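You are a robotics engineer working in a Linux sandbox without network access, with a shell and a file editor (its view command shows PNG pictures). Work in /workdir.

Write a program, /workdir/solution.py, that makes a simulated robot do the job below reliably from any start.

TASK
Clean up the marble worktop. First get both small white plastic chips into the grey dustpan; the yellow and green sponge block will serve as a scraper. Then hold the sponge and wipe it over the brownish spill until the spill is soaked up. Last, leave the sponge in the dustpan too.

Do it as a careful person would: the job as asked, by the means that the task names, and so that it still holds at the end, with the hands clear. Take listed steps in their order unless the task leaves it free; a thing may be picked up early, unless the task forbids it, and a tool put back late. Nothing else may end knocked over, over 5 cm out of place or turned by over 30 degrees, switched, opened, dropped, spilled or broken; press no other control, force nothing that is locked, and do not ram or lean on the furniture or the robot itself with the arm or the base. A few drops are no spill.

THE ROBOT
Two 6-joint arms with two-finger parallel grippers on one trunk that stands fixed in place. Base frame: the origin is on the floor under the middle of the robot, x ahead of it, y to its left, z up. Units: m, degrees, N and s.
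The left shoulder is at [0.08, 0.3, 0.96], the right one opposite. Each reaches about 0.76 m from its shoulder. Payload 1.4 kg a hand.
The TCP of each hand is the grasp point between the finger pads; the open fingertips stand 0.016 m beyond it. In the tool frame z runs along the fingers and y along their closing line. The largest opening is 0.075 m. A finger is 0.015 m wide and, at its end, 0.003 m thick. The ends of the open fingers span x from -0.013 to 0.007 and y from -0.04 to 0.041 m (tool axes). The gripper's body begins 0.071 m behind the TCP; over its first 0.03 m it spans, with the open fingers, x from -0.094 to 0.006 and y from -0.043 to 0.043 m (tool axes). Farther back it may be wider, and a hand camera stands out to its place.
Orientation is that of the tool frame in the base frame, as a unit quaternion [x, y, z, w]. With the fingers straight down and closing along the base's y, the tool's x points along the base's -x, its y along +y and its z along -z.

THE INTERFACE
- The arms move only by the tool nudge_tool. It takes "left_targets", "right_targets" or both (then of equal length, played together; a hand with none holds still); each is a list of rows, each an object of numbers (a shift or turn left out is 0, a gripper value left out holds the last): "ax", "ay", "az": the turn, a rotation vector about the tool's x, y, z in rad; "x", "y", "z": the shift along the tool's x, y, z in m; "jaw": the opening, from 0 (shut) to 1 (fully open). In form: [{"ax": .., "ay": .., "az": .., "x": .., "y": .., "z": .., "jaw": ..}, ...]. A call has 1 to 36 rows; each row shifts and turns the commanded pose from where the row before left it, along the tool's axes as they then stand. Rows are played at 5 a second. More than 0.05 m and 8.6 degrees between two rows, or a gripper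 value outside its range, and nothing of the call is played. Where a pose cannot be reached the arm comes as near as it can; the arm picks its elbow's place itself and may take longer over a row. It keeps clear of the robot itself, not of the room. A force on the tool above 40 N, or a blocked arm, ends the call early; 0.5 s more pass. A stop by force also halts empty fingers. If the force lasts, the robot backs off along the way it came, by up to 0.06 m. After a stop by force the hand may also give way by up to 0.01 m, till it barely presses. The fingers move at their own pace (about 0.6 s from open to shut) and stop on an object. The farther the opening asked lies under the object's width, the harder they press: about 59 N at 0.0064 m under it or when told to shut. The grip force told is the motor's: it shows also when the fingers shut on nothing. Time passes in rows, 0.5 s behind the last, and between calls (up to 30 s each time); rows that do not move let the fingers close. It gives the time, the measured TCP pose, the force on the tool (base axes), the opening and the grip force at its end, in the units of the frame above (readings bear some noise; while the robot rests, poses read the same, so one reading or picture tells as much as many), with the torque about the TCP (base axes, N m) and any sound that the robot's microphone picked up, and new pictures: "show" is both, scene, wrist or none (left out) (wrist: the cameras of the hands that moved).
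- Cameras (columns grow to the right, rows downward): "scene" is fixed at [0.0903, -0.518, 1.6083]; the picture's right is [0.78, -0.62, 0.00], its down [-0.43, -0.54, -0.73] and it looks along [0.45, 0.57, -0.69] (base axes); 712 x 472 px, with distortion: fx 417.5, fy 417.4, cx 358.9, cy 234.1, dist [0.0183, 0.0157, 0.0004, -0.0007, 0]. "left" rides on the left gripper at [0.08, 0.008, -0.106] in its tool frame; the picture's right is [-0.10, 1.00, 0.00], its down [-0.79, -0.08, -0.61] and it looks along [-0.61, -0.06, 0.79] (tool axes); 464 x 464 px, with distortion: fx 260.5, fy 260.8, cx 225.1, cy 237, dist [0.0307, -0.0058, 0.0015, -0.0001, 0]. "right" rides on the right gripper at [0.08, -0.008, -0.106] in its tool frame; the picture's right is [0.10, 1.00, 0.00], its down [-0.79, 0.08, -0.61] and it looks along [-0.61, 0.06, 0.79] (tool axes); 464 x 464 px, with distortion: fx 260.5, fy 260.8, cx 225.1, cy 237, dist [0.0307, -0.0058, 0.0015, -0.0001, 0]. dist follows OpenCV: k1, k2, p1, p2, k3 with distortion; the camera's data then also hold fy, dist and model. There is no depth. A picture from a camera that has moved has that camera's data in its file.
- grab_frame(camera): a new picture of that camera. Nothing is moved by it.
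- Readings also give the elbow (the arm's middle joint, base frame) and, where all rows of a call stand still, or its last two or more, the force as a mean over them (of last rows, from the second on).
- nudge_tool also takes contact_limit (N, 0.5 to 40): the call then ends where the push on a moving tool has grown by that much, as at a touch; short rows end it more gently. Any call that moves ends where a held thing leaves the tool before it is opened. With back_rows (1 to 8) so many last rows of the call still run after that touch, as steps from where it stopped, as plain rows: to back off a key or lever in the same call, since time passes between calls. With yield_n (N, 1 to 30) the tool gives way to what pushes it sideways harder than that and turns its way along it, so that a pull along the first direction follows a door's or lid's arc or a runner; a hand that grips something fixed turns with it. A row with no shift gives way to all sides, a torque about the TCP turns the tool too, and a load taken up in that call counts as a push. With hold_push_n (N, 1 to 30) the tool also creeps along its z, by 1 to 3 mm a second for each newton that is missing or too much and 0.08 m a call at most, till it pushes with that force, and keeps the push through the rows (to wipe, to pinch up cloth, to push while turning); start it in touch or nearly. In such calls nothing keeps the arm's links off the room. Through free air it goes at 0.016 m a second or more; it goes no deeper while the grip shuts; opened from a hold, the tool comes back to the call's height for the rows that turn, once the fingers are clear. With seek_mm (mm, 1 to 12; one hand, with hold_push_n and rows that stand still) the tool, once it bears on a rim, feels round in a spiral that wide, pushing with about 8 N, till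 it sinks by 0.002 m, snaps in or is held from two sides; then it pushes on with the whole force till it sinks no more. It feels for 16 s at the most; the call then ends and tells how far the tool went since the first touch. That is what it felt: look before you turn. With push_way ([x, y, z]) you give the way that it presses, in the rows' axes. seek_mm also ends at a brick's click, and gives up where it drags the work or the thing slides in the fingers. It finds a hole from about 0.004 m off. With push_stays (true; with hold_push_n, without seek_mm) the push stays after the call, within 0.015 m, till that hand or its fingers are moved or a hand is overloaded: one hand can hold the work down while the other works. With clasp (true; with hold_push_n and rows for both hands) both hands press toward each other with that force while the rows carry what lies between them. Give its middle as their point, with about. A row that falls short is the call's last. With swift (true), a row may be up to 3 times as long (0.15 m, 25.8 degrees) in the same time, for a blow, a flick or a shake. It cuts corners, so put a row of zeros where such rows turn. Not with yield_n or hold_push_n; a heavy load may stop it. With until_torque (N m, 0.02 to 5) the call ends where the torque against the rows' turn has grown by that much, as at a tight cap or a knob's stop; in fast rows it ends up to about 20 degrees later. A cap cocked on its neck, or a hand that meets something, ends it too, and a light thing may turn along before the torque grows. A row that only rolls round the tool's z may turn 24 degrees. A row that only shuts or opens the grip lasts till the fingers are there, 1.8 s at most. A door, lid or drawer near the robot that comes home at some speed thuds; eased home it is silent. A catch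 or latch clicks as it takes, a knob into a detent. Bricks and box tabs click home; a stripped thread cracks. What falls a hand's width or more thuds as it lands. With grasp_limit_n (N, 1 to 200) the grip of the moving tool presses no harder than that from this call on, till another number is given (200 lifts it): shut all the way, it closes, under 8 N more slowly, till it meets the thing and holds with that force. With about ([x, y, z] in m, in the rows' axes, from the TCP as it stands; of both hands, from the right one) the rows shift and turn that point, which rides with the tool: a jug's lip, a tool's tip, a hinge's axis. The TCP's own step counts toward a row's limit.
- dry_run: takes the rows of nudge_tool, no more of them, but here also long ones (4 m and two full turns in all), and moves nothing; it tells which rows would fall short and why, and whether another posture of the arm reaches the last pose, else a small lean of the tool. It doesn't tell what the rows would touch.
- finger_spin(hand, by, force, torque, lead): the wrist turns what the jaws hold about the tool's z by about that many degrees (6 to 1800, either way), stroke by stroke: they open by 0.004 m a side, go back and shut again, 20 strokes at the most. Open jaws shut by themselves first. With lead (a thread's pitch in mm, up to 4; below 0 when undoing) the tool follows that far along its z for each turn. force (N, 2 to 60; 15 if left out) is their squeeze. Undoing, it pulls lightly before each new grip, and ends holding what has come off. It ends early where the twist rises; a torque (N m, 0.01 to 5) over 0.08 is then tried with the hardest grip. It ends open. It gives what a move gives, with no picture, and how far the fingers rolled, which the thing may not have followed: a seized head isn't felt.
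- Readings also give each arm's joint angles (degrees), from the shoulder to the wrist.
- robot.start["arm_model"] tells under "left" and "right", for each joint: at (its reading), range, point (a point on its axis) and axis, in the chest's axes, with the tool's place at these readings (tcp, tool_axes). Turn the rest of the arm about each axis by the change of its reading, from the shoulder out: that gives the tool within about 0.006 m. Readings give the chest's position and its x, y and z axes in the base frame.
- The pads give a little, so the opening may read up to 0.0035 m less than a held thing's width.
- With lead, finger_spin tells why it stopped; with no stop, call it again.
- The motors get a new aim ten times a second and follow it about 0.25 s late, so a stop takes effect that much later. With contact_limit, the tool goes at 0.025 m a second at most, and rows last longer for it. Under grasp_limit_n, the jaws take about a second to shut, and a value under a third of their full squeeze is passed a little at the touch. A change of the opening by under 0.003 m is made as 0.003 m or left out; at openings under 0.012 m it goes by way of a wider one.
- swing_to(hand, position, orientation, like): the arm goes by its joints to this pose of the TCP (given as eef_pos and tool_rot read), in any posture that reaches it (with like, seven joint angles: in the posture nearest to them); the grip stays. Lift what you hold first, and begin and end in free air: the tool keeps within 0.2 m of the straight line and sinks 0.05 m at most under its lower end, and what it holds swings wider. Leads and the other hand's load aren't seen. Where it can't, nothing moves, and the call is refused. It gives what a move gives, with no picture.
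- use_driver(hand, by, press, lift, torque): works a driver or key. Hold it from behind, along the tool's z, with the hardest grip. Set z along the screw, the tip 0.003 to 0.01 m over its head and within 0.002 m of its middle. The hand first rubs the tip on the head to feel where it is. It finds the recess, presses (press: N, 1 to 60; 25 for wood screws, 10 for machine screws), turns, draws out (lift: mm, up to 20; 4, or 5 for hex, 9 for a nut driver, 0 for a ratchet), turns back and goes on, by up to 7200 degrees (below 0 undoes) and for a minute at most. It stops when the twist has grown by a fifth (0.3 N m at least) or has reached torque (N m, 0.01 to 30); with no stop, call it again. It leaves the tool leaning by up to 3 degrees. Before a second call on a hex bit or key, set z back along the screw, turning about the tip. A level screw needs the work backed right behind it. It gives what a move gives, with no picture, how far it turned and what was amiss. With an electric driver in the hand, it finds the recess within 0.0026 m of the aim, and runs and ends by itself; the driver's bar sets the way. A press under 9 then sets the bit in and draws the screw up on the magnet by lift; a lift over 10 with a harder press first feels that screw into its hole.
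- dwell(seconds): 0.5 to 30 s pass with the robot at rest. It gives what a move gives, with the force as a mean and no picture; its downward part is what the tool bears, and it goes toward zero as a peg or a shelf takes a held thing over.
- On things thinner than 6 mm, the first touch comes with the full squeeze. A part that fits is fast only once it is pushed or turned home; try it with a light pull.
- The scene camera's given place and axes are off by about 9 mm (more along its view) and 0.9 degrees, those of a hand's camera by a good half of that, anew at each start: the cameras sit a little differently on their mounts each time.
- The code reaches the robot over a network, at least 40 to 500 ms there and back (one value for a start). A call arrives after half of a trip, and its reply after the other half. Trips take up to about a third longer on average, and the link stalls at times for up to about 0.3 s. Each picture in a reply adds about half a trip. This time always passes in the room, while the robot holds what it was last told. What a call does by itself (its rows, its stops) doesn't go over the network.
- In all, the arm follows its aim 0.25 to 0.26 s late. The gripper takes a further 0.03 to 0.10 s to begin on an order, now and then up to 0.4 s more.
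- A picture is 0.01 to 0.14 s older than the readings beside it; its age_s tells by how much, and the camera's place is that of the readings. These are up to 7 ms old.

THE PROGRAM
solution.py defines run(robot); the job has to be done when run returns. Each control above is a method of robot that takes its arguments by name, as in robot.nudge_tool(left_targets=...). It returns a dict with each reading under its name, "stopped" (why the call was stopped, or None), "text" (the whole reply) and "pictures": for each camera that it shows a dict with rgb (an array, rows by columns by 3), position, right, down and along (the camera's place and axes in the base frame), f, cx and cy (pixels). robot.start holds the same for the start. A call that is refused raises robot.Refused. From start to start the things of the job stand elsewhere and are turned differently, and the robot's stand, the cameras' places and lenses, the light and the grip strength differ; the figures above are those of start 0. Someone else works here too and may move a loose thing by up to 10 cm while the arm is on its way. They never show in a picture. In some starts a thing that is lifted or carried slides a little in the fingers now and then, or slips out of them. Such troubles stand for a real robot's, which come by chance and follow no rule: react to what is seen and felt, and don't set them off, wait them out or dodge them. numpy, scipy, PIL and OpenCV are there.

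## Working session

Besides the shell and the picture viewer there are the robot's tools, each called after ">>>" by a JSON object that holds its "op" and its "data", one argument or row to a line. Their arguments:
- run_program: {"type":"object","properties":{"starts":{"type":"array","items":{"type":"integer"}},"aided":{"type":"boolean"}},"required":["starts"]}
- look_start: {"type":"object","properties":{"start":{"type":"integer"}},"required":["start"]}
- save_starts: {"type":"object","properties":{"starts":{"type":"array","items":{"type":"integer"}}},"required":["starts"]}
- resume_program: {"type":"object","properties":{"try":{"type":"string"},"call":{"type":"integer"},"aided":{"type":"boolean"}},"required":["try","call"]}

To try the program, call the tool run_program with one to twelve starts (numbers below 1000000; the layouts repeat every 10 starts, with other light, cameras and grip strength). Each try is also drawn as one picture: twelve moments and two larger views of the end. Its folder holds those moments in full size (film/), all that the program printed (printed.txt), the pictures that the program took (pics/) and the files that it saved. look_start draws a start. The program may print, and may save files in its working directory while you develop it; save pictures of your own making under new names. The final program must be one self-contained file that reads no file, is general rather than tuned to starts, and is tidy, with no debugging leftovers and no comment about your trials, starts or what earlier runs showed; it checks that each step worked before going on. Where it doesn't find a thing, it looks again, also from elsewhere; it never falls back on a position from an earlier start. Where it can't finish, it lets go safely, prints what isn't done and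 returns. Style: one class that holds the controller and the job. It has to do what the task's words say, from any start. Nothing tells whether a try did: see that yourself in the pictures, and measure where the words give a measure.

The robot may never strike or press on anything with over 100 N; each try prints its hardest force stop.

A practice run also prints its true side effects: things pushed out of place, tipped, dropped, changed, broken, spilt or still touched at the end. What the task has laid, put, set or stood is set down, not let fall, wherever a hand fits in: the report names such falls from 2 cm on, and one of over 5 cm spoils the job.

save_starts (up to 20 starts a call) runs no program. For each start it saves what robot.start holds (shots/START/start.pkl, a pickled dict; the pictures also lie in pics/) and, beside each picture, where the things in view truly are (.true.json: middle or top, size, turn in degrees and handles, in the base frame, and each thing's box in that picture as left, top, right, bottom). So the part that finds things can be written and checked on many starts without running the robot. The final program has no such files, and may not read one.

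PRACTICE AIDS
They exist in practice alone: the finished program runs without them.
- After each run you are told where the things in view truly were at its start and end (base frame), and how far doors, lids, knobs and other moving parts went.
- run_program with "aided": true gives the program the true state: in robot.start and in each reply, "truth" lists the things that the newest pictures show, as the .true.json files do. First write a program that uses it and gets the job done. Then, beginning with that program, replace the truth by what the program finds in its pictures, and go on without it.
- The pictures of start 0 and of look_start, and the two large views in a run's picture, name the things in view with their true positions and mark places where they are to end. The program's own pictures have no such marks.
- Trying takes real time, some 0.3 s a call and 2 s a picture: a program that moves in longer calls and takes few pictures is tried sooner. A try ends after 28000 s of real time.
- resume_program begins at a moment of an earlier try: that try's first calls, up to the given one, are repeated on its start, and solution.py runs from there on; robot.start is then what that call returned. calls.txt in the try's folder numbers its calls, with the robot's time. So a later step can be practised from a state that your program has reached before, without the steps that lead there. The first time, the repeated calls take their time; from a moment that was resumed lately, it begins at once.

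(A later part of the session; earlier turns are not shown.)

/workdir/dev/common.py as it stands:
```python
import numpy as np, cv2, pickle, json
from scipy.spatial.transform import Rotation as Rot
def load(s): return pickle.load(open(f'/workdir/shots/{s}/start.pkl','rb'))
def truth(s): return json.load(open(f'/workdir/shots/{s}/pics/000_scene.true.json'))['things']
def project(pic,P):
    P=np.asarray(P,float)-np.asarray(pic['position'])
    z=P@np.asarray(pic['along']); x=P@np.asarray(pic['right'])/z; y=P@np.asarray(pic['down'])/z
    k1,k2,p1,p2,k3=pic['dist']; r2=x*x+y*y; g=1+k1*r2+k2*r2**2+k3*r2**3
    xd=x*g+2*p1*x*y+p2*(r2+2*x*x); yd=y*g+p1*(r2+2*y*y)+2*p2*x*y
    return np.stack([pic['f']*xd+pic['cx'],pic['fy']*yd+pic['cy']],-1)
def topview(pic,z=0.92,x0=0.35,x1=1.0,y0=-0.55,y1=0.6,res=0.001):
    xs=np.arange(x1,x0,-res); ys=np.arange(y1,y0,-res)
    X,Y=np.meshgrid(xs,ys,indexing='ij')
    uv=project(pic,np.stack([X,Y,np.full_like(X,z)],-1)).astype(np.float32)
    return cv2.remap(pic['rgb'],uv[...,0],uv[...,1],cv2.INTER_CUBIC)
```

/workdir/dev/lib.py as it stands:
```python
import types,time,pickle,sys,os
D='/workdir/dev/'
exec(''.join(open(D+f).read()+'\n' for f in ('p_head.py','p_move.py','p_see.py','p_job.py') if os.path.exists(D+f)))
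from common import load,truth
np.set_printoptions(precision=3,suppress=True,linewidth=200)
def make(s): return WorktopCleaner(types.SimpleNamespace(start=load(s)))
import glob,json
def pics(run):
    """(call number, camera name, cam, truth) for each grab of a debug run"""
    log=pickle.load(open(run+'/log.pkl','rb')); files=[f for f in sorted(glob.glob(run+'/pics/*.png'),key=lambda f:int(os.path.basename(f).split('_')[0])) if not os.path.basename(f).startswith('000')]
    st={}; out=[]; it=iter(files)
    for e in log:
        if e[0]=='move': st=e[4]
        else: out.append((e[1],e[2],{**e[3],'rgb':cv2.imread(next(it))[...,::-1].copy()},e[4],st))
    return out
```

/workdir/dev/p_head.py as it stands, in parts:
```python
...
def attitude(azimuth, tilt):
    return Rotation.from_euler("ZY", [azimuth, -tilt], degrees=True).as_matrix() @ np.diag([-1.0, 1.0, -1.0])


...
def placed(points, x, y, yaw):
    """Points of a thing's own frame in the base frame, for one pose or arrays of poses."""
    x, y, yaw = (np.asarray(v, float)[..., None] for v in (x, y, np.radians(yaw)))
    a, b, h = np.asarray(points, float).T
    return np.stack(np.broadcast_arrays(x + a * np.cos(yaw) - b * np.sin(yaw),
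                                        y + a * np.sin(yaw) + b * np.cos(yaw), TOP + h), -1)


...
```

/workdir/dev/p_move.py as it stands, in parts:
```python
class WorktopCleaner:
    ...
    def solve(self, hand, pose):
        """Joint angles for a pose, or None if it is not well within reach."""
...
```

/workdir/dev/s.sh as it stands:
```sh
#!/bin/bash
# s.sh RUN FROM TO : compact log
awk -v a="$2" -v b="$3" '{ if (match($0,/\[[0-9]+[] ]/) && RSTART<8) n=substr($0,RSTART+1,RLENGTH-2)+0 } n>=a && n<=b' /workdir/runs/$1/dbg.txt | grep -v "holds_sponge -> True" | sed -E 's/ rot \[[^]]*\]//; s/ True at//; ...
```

View /tmp/v.png

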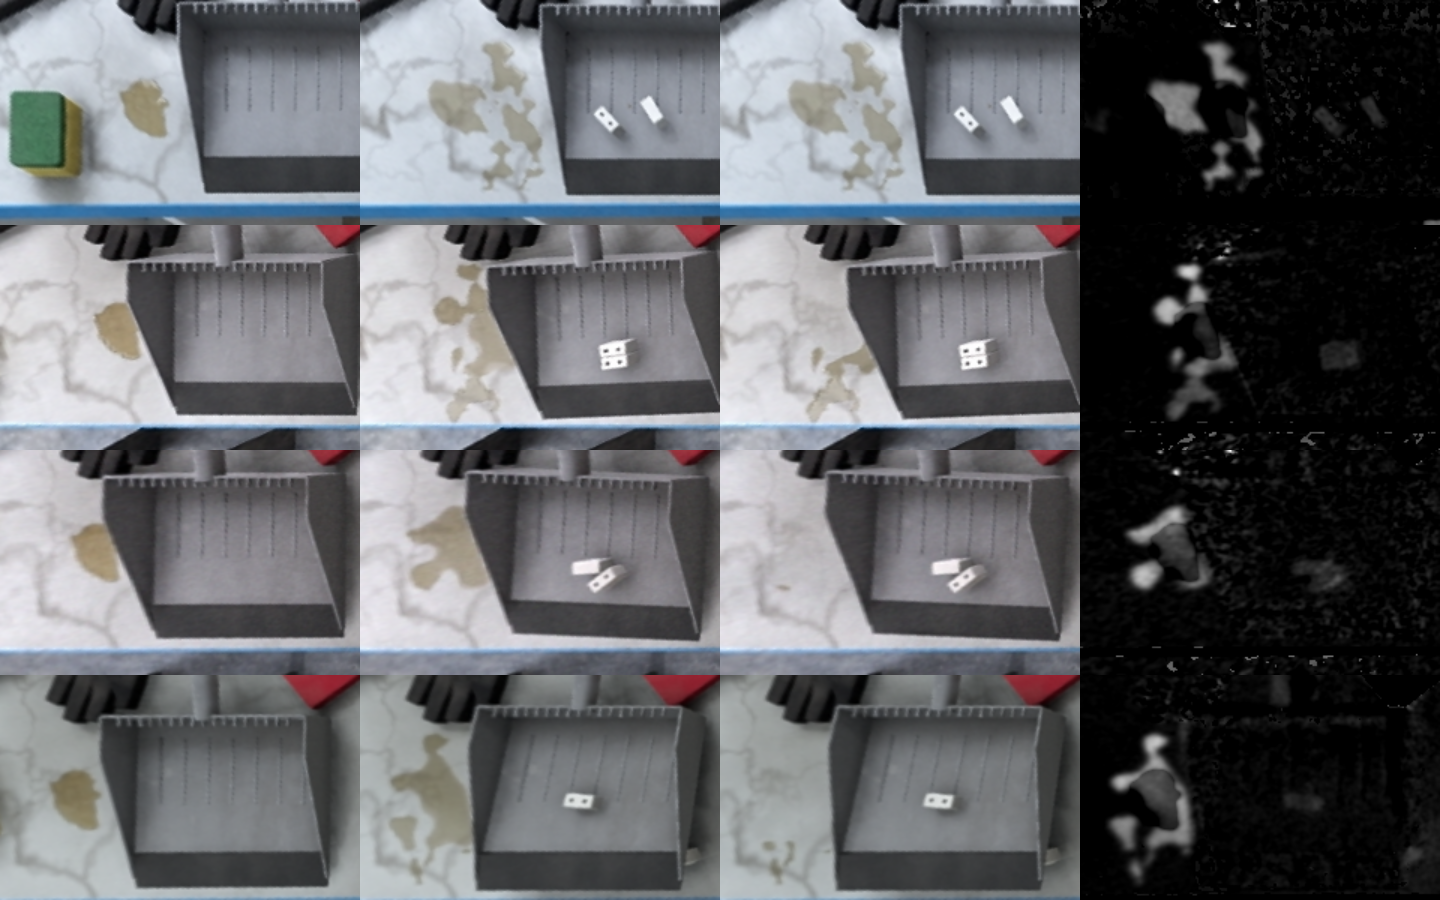

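```bash
cd /workdir
dev/s.sh 011_start1 50 102 | grep -v "IOU\|T sponge\|T corner" | head -70
```

```text
 [50] find_pan -> [0.622 -0.064 1.25] 
 [51] l [0.583 0.071 1.026] err [1. 0. 1.] F [-10.9, 6.5, -5.0] w 0.0746
 [52] l [0.594 0.065 0.999] err [-2. 1. 4.] F [-1.0, 0.5, 0.5] w 0.0746
 [53] find_pan -> [0.623 -0.061 -0.25] 
 [53 78s] lift_pan_along ([0.622 -0.064 1.25], [0.565 0.11 1.25], [0.565 0.11 10.889], [0.565 0.11 20.528]) 0.1 45
 T dustpa [0.679, -0.061, 0.952] 180.0 0 [0.92, 0.984] C=[0.618 -0.061 0.952]
 [55] l [0.614 0.056 0.955] err [4. -2. 14.] F [-0.3, -1.1, 4.4] w 0.0746
 [56] jaws -> 0.0029 
 [57] l [0.615 0.053 0.959] err [5. -5. -4.] F [-2.2, 0.3, 0.4] w 0.0026
 [58] l [0.61 0.06 0.962] err [1. 2. -1.] F [-5.2, 1.0, -0.4] w 0.0026
 T dustpa [0.599, 0.155, 0.96] -141.0 4 [0.917, 1.003] C=[0.551 0.116 0.96]
 [60] l [0.471 0.203 0.964] err [-8. 6. 1.] F [-1.9, 1.2, -1.1] w 0.0026
 [61] l [0.483 0.193 0.95] err [4. -5. 9.] F [0.6, 0.3, 4.9] w 0.0029
 [62] l [0.485 0.193 0.947] err [7. -4. 6.] F [1.1, -0.5, 4.8] w 0.0031
 [62 93s] let_go left
 [63] jaws -> 0.0749 
 [64] l [0.473 0.209 0.98] err [-9. 3. -15.] F [-4.5, 3.1, -1.5] w 0.0749
 [65] l [0.483 0.206 0.99] err [0. 0. -5.] F [2.3, -0.9, -0.1] w 0.0749
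 [66] l [0.484 0.205 1.025] err [1. -1. 0.] F [-3.4, 2.5, -3.6] w 0.0749
 [67] l [0.166 0.527 1.029] err [1. 1. 4.] F [0.1, -2.8, -1.8] w 0.0749
 T dustpa [0.615, 0.148, 0.952] -141.0 0 [0.92, 0.984] C=[0.567 0.109 0.952]
 [68] find_pan -> [0.574 0.106 40.056] 
 [69] l [0.509 0.208 1.027] err [-2. -4. 2.] F [-9.2, 5.1, -5.9] w 0.0749
 [70] l [0.512 0.212 0.988] err [2. -0. -7.] F [6.5, -2.7, 2.2] w 0.0749
 [71] find_pan -> [0.574 0.106 40.056] 
 [71 108s] lift_pan_along ([0.574 0.106 40.056], [0.565 0.11 40.056], [0.565 0.11 49.644], [0.565 0.11 59.233]) 0.13 36
 [73] l [0.513 0.212 0.951] err [2. 0. 6.] F [10.0, -3.6, 1.9] w 0.0749
 [74] jaws -> 0.0029 
 [75] l [0.512 0.211 0.961] err [1. -1. -6.] F [-3.9, 0.4, -4.2] w 0.0026
 [76] l [0.508 0.215 0.964] err [-3. 2. -3.] F [1.3, -1.7, -3.9] w 0.0026
 T dustpa [0.577, 0.165, 0.958] -114.0 2 [0.92, 0.996] C=[0.552 0.109 0.958]
 [78] l [0.449 0.171 0.973] err [-9. -2. 6.] F [-5.6, 3.8, -3.7] w 0.0026
 [79] l [0.464 0.171 0.962] err [5. -2. 17.] F [-2.7, 0.5, 4.1] w 0.0029
 [80] l [0.464 0.171 0.96] err [5. -2. 15.] F [3.5, -6.3, 12.5] w 0.0029
 [80 119s] let_go left
 !! 81 None ["left hand out of reach, approached as far as the arm can: row 1 (row 1: the arm can't take that pose from this posture; short by 0.0 m a
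 [81] jaws -> 0.0749 
 !! 82 stopped in row 3 (left hand): the force on the tool passed its limit at 40 N (the readings are from after the stop); the commanded pose is now 
 [82] l False at [0.449 0.179 0.944] err [43. -9. -41.] F [-0.9, -0.6, 0.0] w 0.0749
 [83] l [0.409 0.186 0.984] err [3. -2. -1.] F [6.9, -4.1, 1.9] w 0.0749
 [84] l [0.407 0.188 1.003] err [-2. 1. -2.] F [-1.8, 1.4, -3.0] w 0.0749
 [85] l [0.164 0.527 1.027] err [-1. 1. 2.] F [0.9, 2.7, 2.3] w 0.0749
 T dustpa [0.58, 0.17, 0.952] -111.0 0 [0.92, 0.984] C=[0.558 0.113 0.952]
 [86] find_pan -> [0.561 0.113 69.822] 
 [87] l [0.382 0.195 0.994] err [-0. -2. -1.] F [-5.1, 1.3, -2.4] w 0.0749
 [88] l [0.434 0.182 0.974] err [-5. 4. 9.] F [-9.0, 3.4, -0.2] w 0.0749
 T dustpa [0.6, 0.167, 0.952] -110.0 0 [0.92, 0.984] C=[0.579 0.109 0.952]
 [89] find_pan -> [0.581 0.11 71.072] 
 [90] l [0.381 0.197 0.986] err [5. -3. -10.] F [4.1, -2.6, 3.1] w 0.0749
 [91] l [0.166 0.528 1.024] err [1. 2. -1.] F [2.7, 2.6, 3.3] w 0.0749
 [92] find_pan -> [0.583 0.109 70.822] 
 [93] l [0.441 0.179 0.97] err [-5. 2. 5.] F [-9.3, 3.6, -2.1] w 0.0749
 T dustpa [0.606, 0.156, 0.952] -107.0 0 [0.92, 0.984] C=[0.588 0.097 0.952]
 [94] find_pan -> [0.591 0.098 74.072] 
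 [94 142s] lift_pan_along ([0.583 0.109 70.822], [0.565 0.11 70.822], [0.565 0.11 79.411], [0.565 0.11 88.]) 0.13 6
 T dustpa [0.643, 0.138, 0.952] -108.0 0 [0.92, 0.984] C=[0.624 0.08 0.952]
 [96] l [0.47 0.168 0.95] err [-4. -0. 5.] F [-11.0, 4.2, -1.1] w 0.0749
 [97] jaws -> 0 
 [97 145s] let_go left
 [98] jaws -> 0.0749 
 [99] l [0.417 0.182 0.959] err [4. -3. -7.] F [8.6, -2.1, 2.0] w 0.0749
 [100] l [0.416 0.182 0.979] err [-1. 1. -2.] F [-4.0, 0.2, -2.1] w 0.0749
 [101] l [0.166 0.528 1.026] err [-0. 1. 1.] F [1.7, 4.4, 4.4] w 0.0749
 T dustpa [0.647, 0.136, 0.952] -108.0 0 [0.92, 0.984] C=[0.628 0.078 0.952]
 [102] find_pan -> [0.632 0.077 72.822] 
Stopped: the dustpan is out of reach. Not done: scrape the chips into the dustpan; put the dustpan back; wipe up the spill; leave the sponge in the du
mounts {'left': array([-0. , 0.001, 0.001]), 'right': array([0.003, -0.002, -0.002])} leans {'left': array([-0.995, 4.295, 0.679]), 'right': array([0.
```

```bash
cd /workdir; dev/s.sh 011_start2 50 124 | grep "find_pan\|T dustpa\|lift_pan\|jaws" | head -50; echo; dev/s.sh 011_start5 280 322 | grep -v "IOU\|T sponge" | head -50
```

```text
 [51] find_pan -> [0.569 -0.013 -0.25] 
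 [54] find_pan -> None 
 [54 94s] lift_pan_along ([0.569 -0.013 -0.25], [0.511 0.11 -0.25], [0.511 0.11 9.556], [0.511 0.11 19.361]) 0.13 36
 [57] jaws -> 0.0027 
 T dustpa [0.552, 0.147, 0.972] -142.0 9 [0.91, 1.034] C=[0.504 0.109 0.972]
 [64] jaws -> 0.075 
 T dustpa [0.558, 0.148, 0.952] -141.0 0 [0.92, 0.984] C=[0.51 0.109 0.952]
 [68] find_pan -> [0.664 0.206 40.472] 
 [71] find_pan -> [0.51 0.109 39.722] 
 [75] find_pan -> [0.664 0.206 40.472] 
 [78] find_pan -> [0.511 0.11 39.472] 
 [78 141s] lift_pan_along ([0.664 0.206 40.472], [0.511 0.11 40.472], [0.511 0.11 49.978], [0.511 0.11 59.483]) 0.13 36
 [81] jaws -> 0 
 [82] jaws -> 0.075 
 [87] find_pan -> [0.664 0.206 40.472] 
 [90] find_pan -> [0.511 0.11 39.472] 
 [94] find_pan -> [0.664 0.206 40.472] 
 [97] find_pan -> [0.511 0.108 40.222] 
 [97 179s] lift_pan_along ([0.664 0.206 40.472], [0.511 0.11 40.472], [0.511 0.11 49.978], [0.511 0.11 59.483]) 0.13 36
 [100] jaws -> 0 
 [101] jaws -> 0.0748 
 [106] find_pan -> [0.664 0.206 40.472] 
 [109] find_pan -> [0.51 0.108 40.222] 
 [113] find_pan -> [0.664 0.206 40.472] 
 [116] find_pan -> [0.51 0.11 39.472] 
 [116 216s] lift_pan_along ([0.664 0.206 40.472], [0.511 0.11 40.472], [0.511 0.11 49.978], [0.511 0.11 59.483]) 0.13 36
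 [119] jaws -> 0 
 [120] jaws -> 0.0748 

 [280] l [0.496 -0.069 0.995] err [-2. -2. 5.] F [-0.6, 1.4, 2.0] w 0.0749
 [281] sight_sponge -> {at=[0.518 -0.065 0.915], yaw=165.6, misfit=0.001784, standing=False, lean=[-0.001 -0.001], whole=True} 
 [282] l [0.508 -0.062 0.967] err [1. -0. -1.] F [0.9, -2.2, 1.6] w 0.0749
 [283] sight_sponge -> {at=[0.544 -0.076 0.899], yaw=74.71, misfit=0.01062, standing=False, lean=[0.001 -0.], whole=True} 
 !! 284 None ["left hand out of reach, approached as far as the arm can: row 6 (row 6: the arm can't take that pose from this posture; short by 0.002 
 [284] l False at [0.518 -0.067 0.976] err [-23. 21. 9.] F [-0.8, 1.2, 2.3] w 0.0749
 [285] sight_sponge -> {at=[0.528 -0.053 0.896], yaw=69.6, misfit=0.02344, standing=False, lean=[0.022 0.001], whole=True} 
 !! 286 None ["left hand out of reach, approached as far as the arm can: row 6 (row 6: the arm can't take that pose from this posture; short by 0.001 
 [286] l False at [0.511 -0.061 0.942] err [-13. 3. -25.] F [3.8, -2.3, -0.1] w 0.0749
 [287] sight_sponge -> {at=[0.522 -0.045 0.907], yaw=-145.8, misfit=0.01147, standing=False, lean=[-0.041 -0.001], whole=True} 
 !! 288 None ["left hand out of reach, approached as far as the arm can: row 1 (row 1: the arm can't take that pose from this posture; short by 0.003 
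 [288] l [0.511 -0.061 0.951] err [-1. -9. -16.] F [4.1, -2.7, 0.8] w 0.0749
 [289] l [0.508 -0.053 0.965] err [-5. -2. -2.] F [-3.2, 2.6, 0.1] w 0.0749
 !! 290 None ["left hand out of reach, approached as far as the arm can: row 1 (row 1: the arm can't take that pose from this posture; short by 0.002 
 [290] l False at [0.504 -0.048 0.941] err [-9. 4. -26.] F [1.5, -2.3, -0.4] w 0.0749
 [291] sight_sponge -> {at=[0.519 -0.028 0.9], yaw=54.78, misfit=0.01468, standing=False, lean=[-0. -0.001], whole=True} 
 [291 396s] let_go left
 [292] jaws -> 0.0749 
 [293] l [0.485 -0.037 0.984] err [1. -3. 4.] F [4.0, -5.2, 1.3] w 0.0749
 [294] l [0.457 -0.015 1.013] err [-5. 4. -12.] F [2.5, -2.3, -1.0] w 0.0749
 [295] l [0.509 -0.021 1.031] err [-0. -1. 6.] F [-0.2, -1.1, -1.0] w 0.0749
 [296] l [0.511 -0.021 0.997] err [2. -0. 7.] F [2.7, -3.2, 2.9] w 0.0749
 [297] sight_sponge -> {at=[0.454 -0.021 0.915], yaw=155.2, misfit=0.0005659, standing=False, lean=[0.015 0.001], whole=False} 
 [298] l [0.509 -0.019 1.028] err [-1. 2. 3.] F [0.9, -1.4, 1.1] w 0.0749
 [299] l [0.446 -0.02 1.02] err [3. -4. -5.] F [7.9, -5.1, 3.2] w 0.0749
 [300] l [0.441 -0.014 1.007] err [-2. 2. -3.] F [8.8, -7.3, 3.6] w 0.0749
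 [301] sight_sponge -> {at=[0.454 -0.025 0.918], yaw=156, misfit=0.002122, standing=False, lean=[-0.005 0.002], whole=True} 
 [302] l [0.445 -0.018 0.973] err [1. 2. 4.] F [6.4, -5.2, 2.3] w 0.0749
 [303] l [0.443 -0.02 0.971] err [-0. -0. 2.] F [0.6, 1.4, -0.8] w 0.0749
 [304] sight_sponge -> {at=[0.454 -0.026 0.915], yaw=-24.39, misfit=0.002626, standing=False, lean=[-0.001 -0.001], whole=True} 
 [305] l [0.443 -0.021 0.946] err [-0. -0. 6.] F [1.7, -0.4, 1.8] w 0.0749
 [306] l [0.443 -0.021 0.938] err [1. 0. -2.] F [-3.9, 3.8, -0.2] w 0.0749
 [307] jaws -> 0.0399 
 [308] l [0.442 -0.021 0.964] err [-2. 2. -10.] F [-1.9, 1.8, -2.8] w 0.037
 [310] l [0.442 -0.02 1.023] err [-1. 0. 5.] F [-5.9, 6.5, -3.6] w 0.0366
 [311] l [0.505 0.446 1.014] err [-0. -2. -4.] F [5.9, 1.4, 1.9] w 0.0366
 [312] l [0.507 0.448 0.973] err [2. 0. 4.] F [8.1, 2.0, 3.7] w 0.0366
 [314] l [0.503 0.448 0.951] err [-2. 0. -1.] F [4.6, 1.4, 1.3] w 0.0366
 [315] l [0.506 0.449 0.948] err [1. 1. 9.] F [0.8, -0.4, 2.1] w 0.0366
 [315 424s] let_go left
 [316] jaws -> 0.0746 
 [317] l [0.505 0.448 0.982] err [-0. -1. -13.] F [-2.7, -0.6, -1.5] w 0.0746
 [318] l [0.506 0.448 0.993] err [1. -0. -2.] F [0.7, -0.2, -3.2] w 0.0746
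 [319] sight_sponge -> {at=[0.517 0.452 0.915], yaw=10.05, misfit=0.001398, standing=False, lean=[0.033 0.006], whole=True} 
[319 428s] move_pan [0.567 -0.009 -0.5] [0.515 0.11]
 [320] l [0.506 0.448 1.028] err [-1. -1. 3.] F [-6.3, -2.2, -4.5] w 0.0746
 [321] l [0.168 0.53 1.028] err [3. 4. 3.] F [2.6, 0.4, 2.2] w 0.0746
 T corner [0.501, 0.099, 0.932] 39.0 90 [0.924, 0.941]
 T dustpa [0.512, 0.192, 0.952] -69.0 0 [0.92, 0.984] C=[0.534 0.135 0.952]
 T corner [0.475, 0.085, 0.932] 99.0 90 [0.924, 0.941]
```

```bash
cd /workdir; for s in 3 4 5 6 7 8 9; do echo "== $s $(grep -o "leans.*scene" runs/011_start$s/dbg.txt | sed 's/array//g; s/  */ /g')"; dev/s.sh 011_start$s 0 999 | awk '/lift_pan_along/{f=1; printf "%s %s %s | ", $1, $(NF-1), $NF; k=0} f&&/T dustpa/{printf "yaw %s tilt %s z %s%s; ", $6,$7,$8,$9} f&&/ l .*err/{match($0,/err \[[^]]*\]/); split(substr($0,RSTART+5,RLENGTH-6),e," "); printf "dz%s ", e[3]} f&&/let_go/{f=0; print ""}'; done; python3 - <<'E'
import pickle
l=pickle.load(open('/workdir/runs/011_start1/log.pkl','rb'))
for e in l:
    if e[0]=='move' and e[1] in (81,82): print(e[4]['text'][:900]); print(list(e[4].keys()))
E
```

```text
== 3 leans {'left': ([ 1.409, -2.195, -1.081]), 'right': ([ 0.491, -1.522, -0.454])} scene
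[58 0.13 36 | dz0. dz-17. dz-16. yaw -140.0 tilt 7 z [0.932,1.04]; dz-3. dz8. dz0. 
[74 0.13 6 | dz2. dz-17. dz-1. yaw -90.0 tilt 6 z [0.929,1.036]; dz3. dz5. 
[256 0.13 6 | dz3. dz-14. dz-2. yaw -133.0 tilt 4 z [0.949,1.032]; dz8. dz5. dz1. 
[273 0.13 36 | dz3. dz-16. dz-7. yaw -178.0 tilt 5 z [0.956,1.046]; dz22. dz4. dz3. 
== 4 leans {'left': ([ 0.418, -2.19 , -0.342]), 'right': ([ 3.78 , -2.567, -2.798])} scene
[53 0.13 36 | dz0. dz-18. dz-13. yaw -142.0 tilt 7 z [0.925,1.034]; dz-6. dz8. dz2. 
[69 0.13 6 | dz1. dz-9. dz-7. yaw -92.0 tilt 6 z [0.929,1.033]; dz3. dz4. 
== 5 leans {'left': ([ 0.656, -4.515, -0.67 ]), 'right': ([ 3.616, -0.88 , -3.289])} scene
[54 0.13 36 | dz6. dz-10. dz-11. yaw -141.0 tilt 9 z [0.906,1.036]; dz-8. dz9. dz6. 
[71 0.13 6 | dz5. dz-16. dz-3. yaw -91.0 tilt 10 z [0.918,1.057]; dz4. dz5. dz4. 
== 6 leans {'left': ([-0.676, 0.947, 0.685]), 'right': ([-0.589, -1.898, 0.531])} scene
[58 0.13 36 | yaw 180.0 tilt 0 z [0.92,0.984]; dz5. dz-12. dz-11. yaw -144.0 tilt 4 z [0.911,1.007]; dz-7. dz11. dz4. 
[74 0.13 6 | dz1. dz-12. dz-5. yaw -95.0 tilt 1 z [0.943,1.01]; dz3. dz9. dz5. 
[432 0.13 6 | dz4. dz-14. dz-4. yaw -135.0 tilt 4 z [0.933,1.022]; dz5. dz8. dz4. 
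[449 0.13 36 | dz4. dz-7. dz-6. yaw 177.0 tilt 4 z [0.925,1.014]; dz6. dz8. dz8. 
== 7 leans {'left': ([-0.377, -3.112, 0.226]), 'right': ([-0.451, -0.386, 0.407])} scene
[58 0.13 36 | dz1. dz-15. dz-10. yaw -142.0 tilt 6 z [0.913,1.019]; dz-12. dz8. dz2. 
[74 0.13 6 | dz5. dz-12. dz-8. yaw -93.0 tilt 8 z [0.925,1.042]; dz5. dz5. dz5. 
[249 0.13 6 | dz3. dz-12. dz-3. yaw -134.0 tilt 5 z [0.948,1.036]; dz7. dz3. 
[265 0.13 36 | dz-1. dz-18. dz-5. yaw -144.0 tilt 0 z [0.92,0.984]; dz20. 
[279 0.13 36 | dz-0. dz-18. dz-4. yaw 179.0 tilt 3 z [0.961,1.038]; dz19. dz15. dz13. 
== 8 leans {'left': ([-0.457, -7.157, 0.516]), 'right': ([ 1.495, -4.545, -0.982])} scene
[59 0.13 36 | yaw 180.0 tilt 0 z [0.92,0.984]; dz-7. dz-16. dz-0. yaw -142.0 tilt 6 z [0.921,1.026]; dz-13. dz9. dz-0. 
[76 0.13 6 | dz3. dz-16. dz-1. yaw -93.0 tilt 6 z [0.926,1.035]; dz2. dz6. dz3. 
[242 0.13 6 | dz-1. dz-14. dz-2. yaw -131.0 tilt 6 z [0.952,1.043]; dz9. dz4. 
[258 0.13 36 | dz2. dz-15. dz-3. yaw -180.0 tilt 3 z [0.959,1.043]; dz19. dz5. dz-0. 
== 9 leans {'left': ([ 0.558, 0.582, -0.065]), 'right': ([-0.113, -1.991, 0.097])} scene
[52 0.13 42 | yaw 179.0 tilt 0 z [0.92,0.984]; dz1. dz-14. dz-8. yaw -141.0 tilt 4 z [0.919,1.002]; dz-4. dz17. dz15. 
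[70 0.13 6 | dz1. dz-16. dz-2. yaw -92.0 tilt 2 z [0.931,1.012]; dz3. dz7. dz6. 
[239 0.13 6 | dz1. dz-13. dz-3. yaw -130.0 tilt 4 z [0.942,1.031]; dz8. dz8. dz2. 
[256 0.13 42 | dz3. dz-14. dz-5. yaw -180.0 tilt 2 z [0.948,1.028]; dz23. yaw -179.0 tilt 2 z [0.92,0.995]; dz12. 
[273 0.13 42 | dz2. dz-15. dz-15. yaw -180.0 tilt 4 z [0.92,1.009]; dz-7. dz4. 
time: 120.8
left_eef_pos: [0.4635, 0.1696, 0.9629]
left_tool_rot: [-0.546, 0.776, 0.155, 0.276]
left_wrist_force: [-1.5, 0.8, 0.6]
left_mean force: [-1.26, 0.26, 0.12]
left_wrist_torque: [-0.01, 0.0, 0.01]
left_width: 0.0749
left_grip_force: 0.1
left_joint angles: [26.7, 33.3, 0.0, 66.9, 80.6, 126.9, 97.2]
left_elbow: [0.207, 0.226, 1.181]
left hand out of reach, approached as far as the arm can: row 1 (row 1: the arm can't take that pose from this posture; short by 0.0 m and 6.0 degrees)
right_eef_pos: [0.1666, -0.5276, 1.0237]
right_tool_rot: [0.527, 0.832, -0.092, 0.143]
right_wrist_force: [1.1, -0.8, 0.5]
right_mean force: [0.61, -0.86, 0.42]
right_wrist_torque: [0.04, 0.05, 0.03]
right_width: 0.0749
right_grip_force: 0.1
right_joint angles: [-64.8, -12.2, 0.0, 105.2, 67.4, 90.1, -0.1]
right_elbow: [0.0449, -0.268, 1.2181]
left joints allow a turn about the tool's z of: [220.0, -20.0
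['stopped', 'text', 'time', 'left_eef_pos', 'left_tool_rot', 'left_wrist_force', 'left_mean force', 'left_wrist_torque', 'left_width', 'left_grip_force', 'left_joint angles', 'left_elbow', 'left hand out of reach, approached as far as the arm can', 'right_eef_pos', 'right_tool_rot', 'right_wrist_force', 'right_mean force', 'right_wrist_torque', 'right_width', 'right_grip_force', 'right_joint angles', 'right_elbow', "left joints allow a turn about the tool's z of", 'chest position', 'chest axes', 'truth']
time: 121.9
left_eef_pos: [0.4491, 0.1789, 0.9437]
left_tool_rot: [-0.545, 0.776, 0.157, 0.275]
left_wrist_force: [-0.9, -0.6, 0.0]
left_wrist_torque: [0.0, -0.05, 0.0]
left_width: 0.0749
left_grip_force: 0.1
left_joint angles: [26.5, 29.3, 0.0, 77.5, 74.2, 127.0, 97.0]
left_elbow: [0.1929, 0.233, 1.1901]
right_eef_pos: [0.1665, -0.5276, 1.0236]
right_tool_rot: [0.527, 0.832, -0.092, 0.143]
right_wrist_force: [-0.4, -0.1, 0.1]
right_wrist_torque: [0.0, 0.01, 0.02]
right_width: 0.0749
right_grip_force: 0.1
right_joint angles: [-64.8, -12.2, 0.0, 105.2, 67.4, 90.1, -0.1]
right_elbow: [0.0449, -0.268, 1.2181]
left joints allow a turn about the tool's z of: [220.0, -20.0]
chest position: [0.0001, 0.0, 0.9601]
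chest axes: [[1.0, 0.0, 0.0], [0.0, 1.0, 0.0], [0.0, 0.0, 1.0]]
stops so far: 1, the hardest at 40 N
stopped in row 3 (left hand): the force on the tool passed its limit at 40 N (the re
['stopped', 'text', 'time', 'left_eef_pos', 'left_tool_rot', 'left_wrist_force', 'left_wrist_torque', 'left_width', 'left_grip_force', 'left_joint angles', 'left_elbow', 'right_eef_pos', 'right_tool_rot', 'right_wrist_force', 'right_wrist_torque', 'right_width', 'right_grip_force', 'right_joint angles', 'right_elbow', "left joints allow a turn about the tool's z of", 'chest position', 'chest axes', 'stops so far', 'stopped in row 3 (left hand)', 'truth']
```

```bash
cd /workdir; dev/s.sh 011_start7 150 300 | grep "T corner\|T dustpa\|lift_pan\|chips_in\|scrape_once\|find_pan" | cut -c1-110| head -70
```

```text
 T corner [0.481, -0.091, 0.928] -8.0 0 [0.92, 0.936]
 T corner [0.475, -0.05, 0.928] -5.0 0 [0.92, 0.936]
 T corner [0.511, 0.006, 0.931] -7.0 10 [0.921, 0.94]
 T corner [0.505, 0.085, 0.932] -8.0 1 [0.924, 0.94]
 T corner [0.504, 0.085, 0.932] -7.0 1 [0.924, 0.94]
 T dustpa [0.513, 0.165, 0.952] -94.0 0 [0.92, 0.984] C=[0.509 0.104 0.952]
 [172] find_pan -> [0.511 0.107 85.75] 
 [172] chips_in -> ([0.53 -0.327 0.92], [0.505 0.09 0.92]) 
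[172 314s] scrape_once
 T corner [0.507, 0.083, 0.932] -9.0 1 [0.924, 0.94]
 T dustpa [0.518, 0.164, 0.952] -95.0 0 [0.92, 0.984] C=[0.513 0.103 0.952]
 T corner [0.521, -0.267, 0.928] -74.0 0 [0.92, 0.936]
 T corner [0.512, -0.214, 0.928] -59.0 0 [0.92, 0.936]
 T corner [0.508, 0.083, 0.932] -9.0 1 [0.924, 0.94]
 T dustpa [0.519, 0.163, 0.952] -95.0 0 [0.92, 0.984] C=[0.514 0.102 0.952]
 T corner [0.511, -0.182, 0.928] -46.0 0 [0.92, 0.936]
 T corner [0.509, -0.153, 0.928] -52.0 0 [0.92, 0.936]
 T corner [0.495, -0.132, 0.937] -153.0 90 [0.92, 0.954]
 T dustpa [0.52, 0.163, 0.952] -95.0 0 [0.92, 0.984] C=[0.515 0.102 0.952]
 [211] find_pan -> [0.514 0.1 84.] 
 [211] chips_in -> ([0.507 0.088 0.92], [0.492 0.091 0.92]) 
 [247] find_pan -> [0.515 0.106 84.] 
 [249] find_pan -> [0.515 0.106 84.25] 
 [249 452s] lift_pan_along ([0.515 0.106 84.], [0.509 0.11 84.], [0.509 0.11 74.528], [0.509 0.11 65.056]) 0.1
 T corner [0.492, 0.098, 0.971] -48.0 5 [0.962, 0.981]
 T dustpa [0.55, 0.154, 0.992] -134.0 5 [0.948, 1.036] C=[0.507 0.11 0.992]
 T corner [0.494, 0.098, 0.932] -48.0 1 [0.924, 0.94]
 T dustpa [0.553, 0.153, 0.952] -134.0 0 [0.92, 0.984] C=[0.51 0.109 0.952]
 [262] find_pan -> [0.512 0.112 45.361] 
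 [265] find_pan -> [0.512 0.112 45.361] 
 [265 482s] lift_pan_along ([0.512 0.112 45.361], [0.509 0.11 45.361], [0.509 0.11 36.039], [0.509 0.11 26.717
 T corner [0.501, 0.103, 0.932] -58.0 1 [0.924, 0.94]
 T dustpa [0.569, 0.145, 0.952] -144.0 0 [0.92, 0.984] C=[0.519 0.109 0.952]
 [276] find_pan -> [0.52 0.113 35.111] 
 [279] find_pan -> [0.52 0.113 35.111] 
 [279 509s] lift_pan_along ([0.52 0.113 35.111], [0.509 0.11 35.111], [0.509 0.11 26.021], [0.509 0.11 16.931]
 T corner [0.544, -0.002, 0.98] -94.0 3 [0.971, 0.989]
 T dustpa [0.624, -0.006, 1.0] 179.0 3 [0.961, 1.038] C=[0.563 -0.005 1.]
 T corner [0.568, -0.025, 0.954] -95.0 12 [0.944, 0.963]
 T dustpa [0.637, -0.029, 0.96] 180.0 11 [0.895, 1.025] C=[0.576 -0.029 0.96]
 T corner [0.497, -0.14, 0.938] -51.0 86 [0.92, 0.955]
 [294] find_pan -> [0.57 -0.018 -5.75] 
[295] find_pan -> [0.569 -0.018 -5.75] 
[295] chips_in -> ([0.569 -0.004 0.92], [0.57 0.011 0.92]) 
```

```bash
cd /workdir/dev; cat > t11.py <<'E'
from lib import *
j=make(6)
def q(hand,pose):
    r=j.solve(hand,pose)
    return '   --- ' if r is None else '%3.0f/%2.0f/%4.0f'%tuple(np.degrees(r)[[2,3,5]])
def wall(pan,depth,tilt,lift): return placed([(depth-.11,.122,.008+.13*depth+lift)],*pan)[0],attitude(pan[2],tilt)
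def back(pan,side,tilt,lift): return placed([(.11,side,.028+lift)],*pan)[0],attitude(pan[2]-90,tilt)
for edge,y0 in ((.442,.04),(.442,-.01),(.442,-.06),(.492,-.06)):
    home=(edge+.125,y0,0); piv=(edge+.068,y0+.035); fin=(edge+.09,y0+.035,90)
    print('==',edge,y0)
    for d,t in ((.13,36),(.13,42),(.11,42),(.11,45)):
        print(' L wall',d,t,[q('left',wall(p,d,t,l)) for p in (home,(*piv,0),(*piv,40),(*piv,50)) for l in (0,.04)])
    for d,t in ((.11,30),(.11,40)):
        print(' R wall',d,t,[q('right',wall(p,d,t,l)) for p in ((*piv,40),(*piv,50),fin) for l in (0,.04)])
    for s,t in ((.05,36),(.05,42),(.075,36)):
        print(' L back',s,t,[q('left',back(p,s,t,l)) for p in ((*piv,30),(*piv,40),fin) for l in (0,.04)])
E
python3 t11.py | tr -d "'"; python3 - <<'E'
import pickle
l=pickle.load(open('/workdir/runs/011_start1/log.pkl','rb'))
for e in l:
    if e[0]=='move' and e[1] in (82,): print(e[4]['stopped'])
E
```

```text
== 0.442 0.04
 L wall 0.13 36 [ 63/42/  13,  52/52/  13,  88/33/  12,  79/42/  12,  93/51/  60,  85/60/  60,  90/61/  76,  81/70/  76]
 L wall 0.13 42 [ 75/30/  13,  66/39/  13,  96/23/  11,  89/31/  11,  98/47/  61,  90/56/  61,  92/60/  78,  83/69/  78]
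 L wall 0.11 42 [ 82/27/  13,  74/36/  13, 102/21/  12,  95/30/  12,  99/48/  64,  91/57/  64,  92/62/  82,  84/71/  82]
 L wall 0.11 45 [ 87/22/  13,  79/30/  13, 106/16/  11,  99/25/  11, 101/46/  65,  93/55/  65,  93/62/  83,  85/71/  83]
 R wall 0.11 30 [   --- ,    --- ,    --- ,    --- ,  54/61/ -43,  39/73/ -43]
 R wall 0.11 40 [ 43/45/  10,    --- ,  59/37/   2,  47/48/   2,  70/45/ -42,  61/54/ -42]
 L back 0.05 36 [ 48/60/ -46,    --- ,  66/48/ -36,  55/58/ -36,  99/31/  14,  91/40/  14]
 L back 0.05 42 [ 59/50/ -45,  47/61/ -45,  75/38/ -35,  66/48/ -35, 107/21/  14, 100/30/  14]
 L back 0.075 36 [ 56/58/ -48,  42/69/ -48,  73/47/ -38,  63/56/ -38, 106/30/  16,  98/39/  16]
== 0.442 -0.01
 L wall 0.13 36 [ 53/47/  18,  39/59/  18,  82/36/  17,  74/45/  17,  84/58/  68,  75/67/  68,  79/69/  84,  70/78/  84]
 L wall 0.13 42 [ 67/34/  17,  57/44/  17,  91/25/  16,  84/34/  16,  88/55/  69,  79/64/  69,  80/69/  86,  71/78/  86]
 L wall 0.11 42 [ 75/31/  18,  66/40/  18,  97/23/  17,  90/32/  17,  89/56/  72,  80/65/  72,  80/71/  90,  71/80/  90]
 L wall 0.11 45 [ 80/25/  18,  72/34/  18, 101/18/  17,  94/27/  17,  90/55/  73,  82/64/  73,  80/72/  92,  71/81/  92]
 R wall 0.11 30 [ 38/59/   8,    --- ,  54/52/  -1,  39/63/  -1,  69/57/ -47,  58/66/ -47]
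 R wall 0.11 40 [ 66/35/   7,  56/44/   7,  76/31/  -1,  67/40/  -1,  81/44/ -47,  72/53/ -47]
 L back 0.05 36 [ 43/60/ -40,    --- ,  63/47/ -30,  51/57/ -30,  94/34/  20,  86/43/  20]
 L back 0.05 42 [ 57/48/ -39,  44/59/ -39,  73/37/ -29,  64/46/ -29, 102/24/  20,  94/33/  20]
 L back 0.075 36 [ 54/56/ -42,  39/68/ -42,  71/45/ -32,  61/54/ -32, 100/33/  22,  92/42/  22]
== 0.442 -0.06
 L wall 0.13 36 [ 37/56/  22,    --- ,  74/40/  22,  65/49/  22,  72/66/  74,  62/76/  74,  65/78/  90,    --- ]
 L wall 0.13 42 [ 55/40/  22,  42/51/  22,  84/29/  21,  76/38/  21,  75/64/  76,  66/73/  76,  65/79/  93,    --- ]
 L wall 0.11 42 [ 65/36/  22,  55/46/  22,  90/27/  22,  82/36/  22,  76/66/  79,  66/75/  79,    --- ,    --- ]
 L wall 0.11 45 [ 70/30/  22,  61/39/  22,  94/22/  22,  87/31/  22,  77/65/  80,  68/74/  80,    --- ,    --- ]
 R wall 0.11 30 [ 62/49/   5,  50/59/   5,  71/45/  -5,  61/54/  -5,  79/55/ -53,  69/65/ -53]
 R wall 0.11 40 [ 81/29/   4,  73/38/   4,  88/26/  -5,  80/35/  -5,  88/45/ -53,  80/54/ -53]
 L back 0.05 36 [   --- ,    --- ,  56/48/ -25,  43/59/ -25,  86/38/  26,  77/47/  26]
 L back 0.05 42 [ 52/47/ -34,  36/59/ -34,  69/36/ -24,  59/46/ -24,  94/28/  25,  86/37/  25]
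 L back 0.075 36 [ 48/56/ -36,    --- ,  67/45/ -26,  56/54/ -26,  92/36/  27,  84/45/  27]
== 0.492 -0.06
 L wall 0.13 36 [   --- ,    --- ,  53/48/  20,  39/59/  20,  55/70/  70,    --- ,    --- ,    --- ]
 L wall 0.13 42 [   --- ,    --- ,  67/35/  19,  57/44/  19,  60/66/  71,  47/77/  71,    --- ,    --- ]
 L wall 0.11 42 [ 37/48/  20,    --- ,  75/32/  20,  66/41/  20,  61/67/  74,  49/78/  74,    --- ,    --- ]
 L wall 0.11 45 [ 47/39/  20,    --- ,  80/26/  19,  72/35/  19,  63/66/  75,  52/76/  75,    --- ,    --- ]
 R wall 0.11 30 [ 38/59/   1,    --- ,  53/52/  -9,  37/64/  -9,  60/64/ -56,  47/75/ -56]
 R wall 0.11 40 [ 67/34/   1,  57/43/   1,  75/31/  -8,  66/40/  -8,  72/53/ -57,  62/63/ -57]
 L back 0.05 36 [   --- ,    --- ,    --- ,    --- ,  70/42/  23,  60/51/  23]
 L back 0.05 42 [   --- ,    --- ,  41/49/ -26,    --- ,  81/31/  22,  72/40/  22]
 L back 0.075 36 [   --- ,    --- ,  37/58/ -28,    --- ,  79/39/  24,  70/49/  24]
stopped in row 3 (left hand): the force on the tool passed its limit at 40 N (the readings are from after the stop); the commanded pose is now the measured one
```

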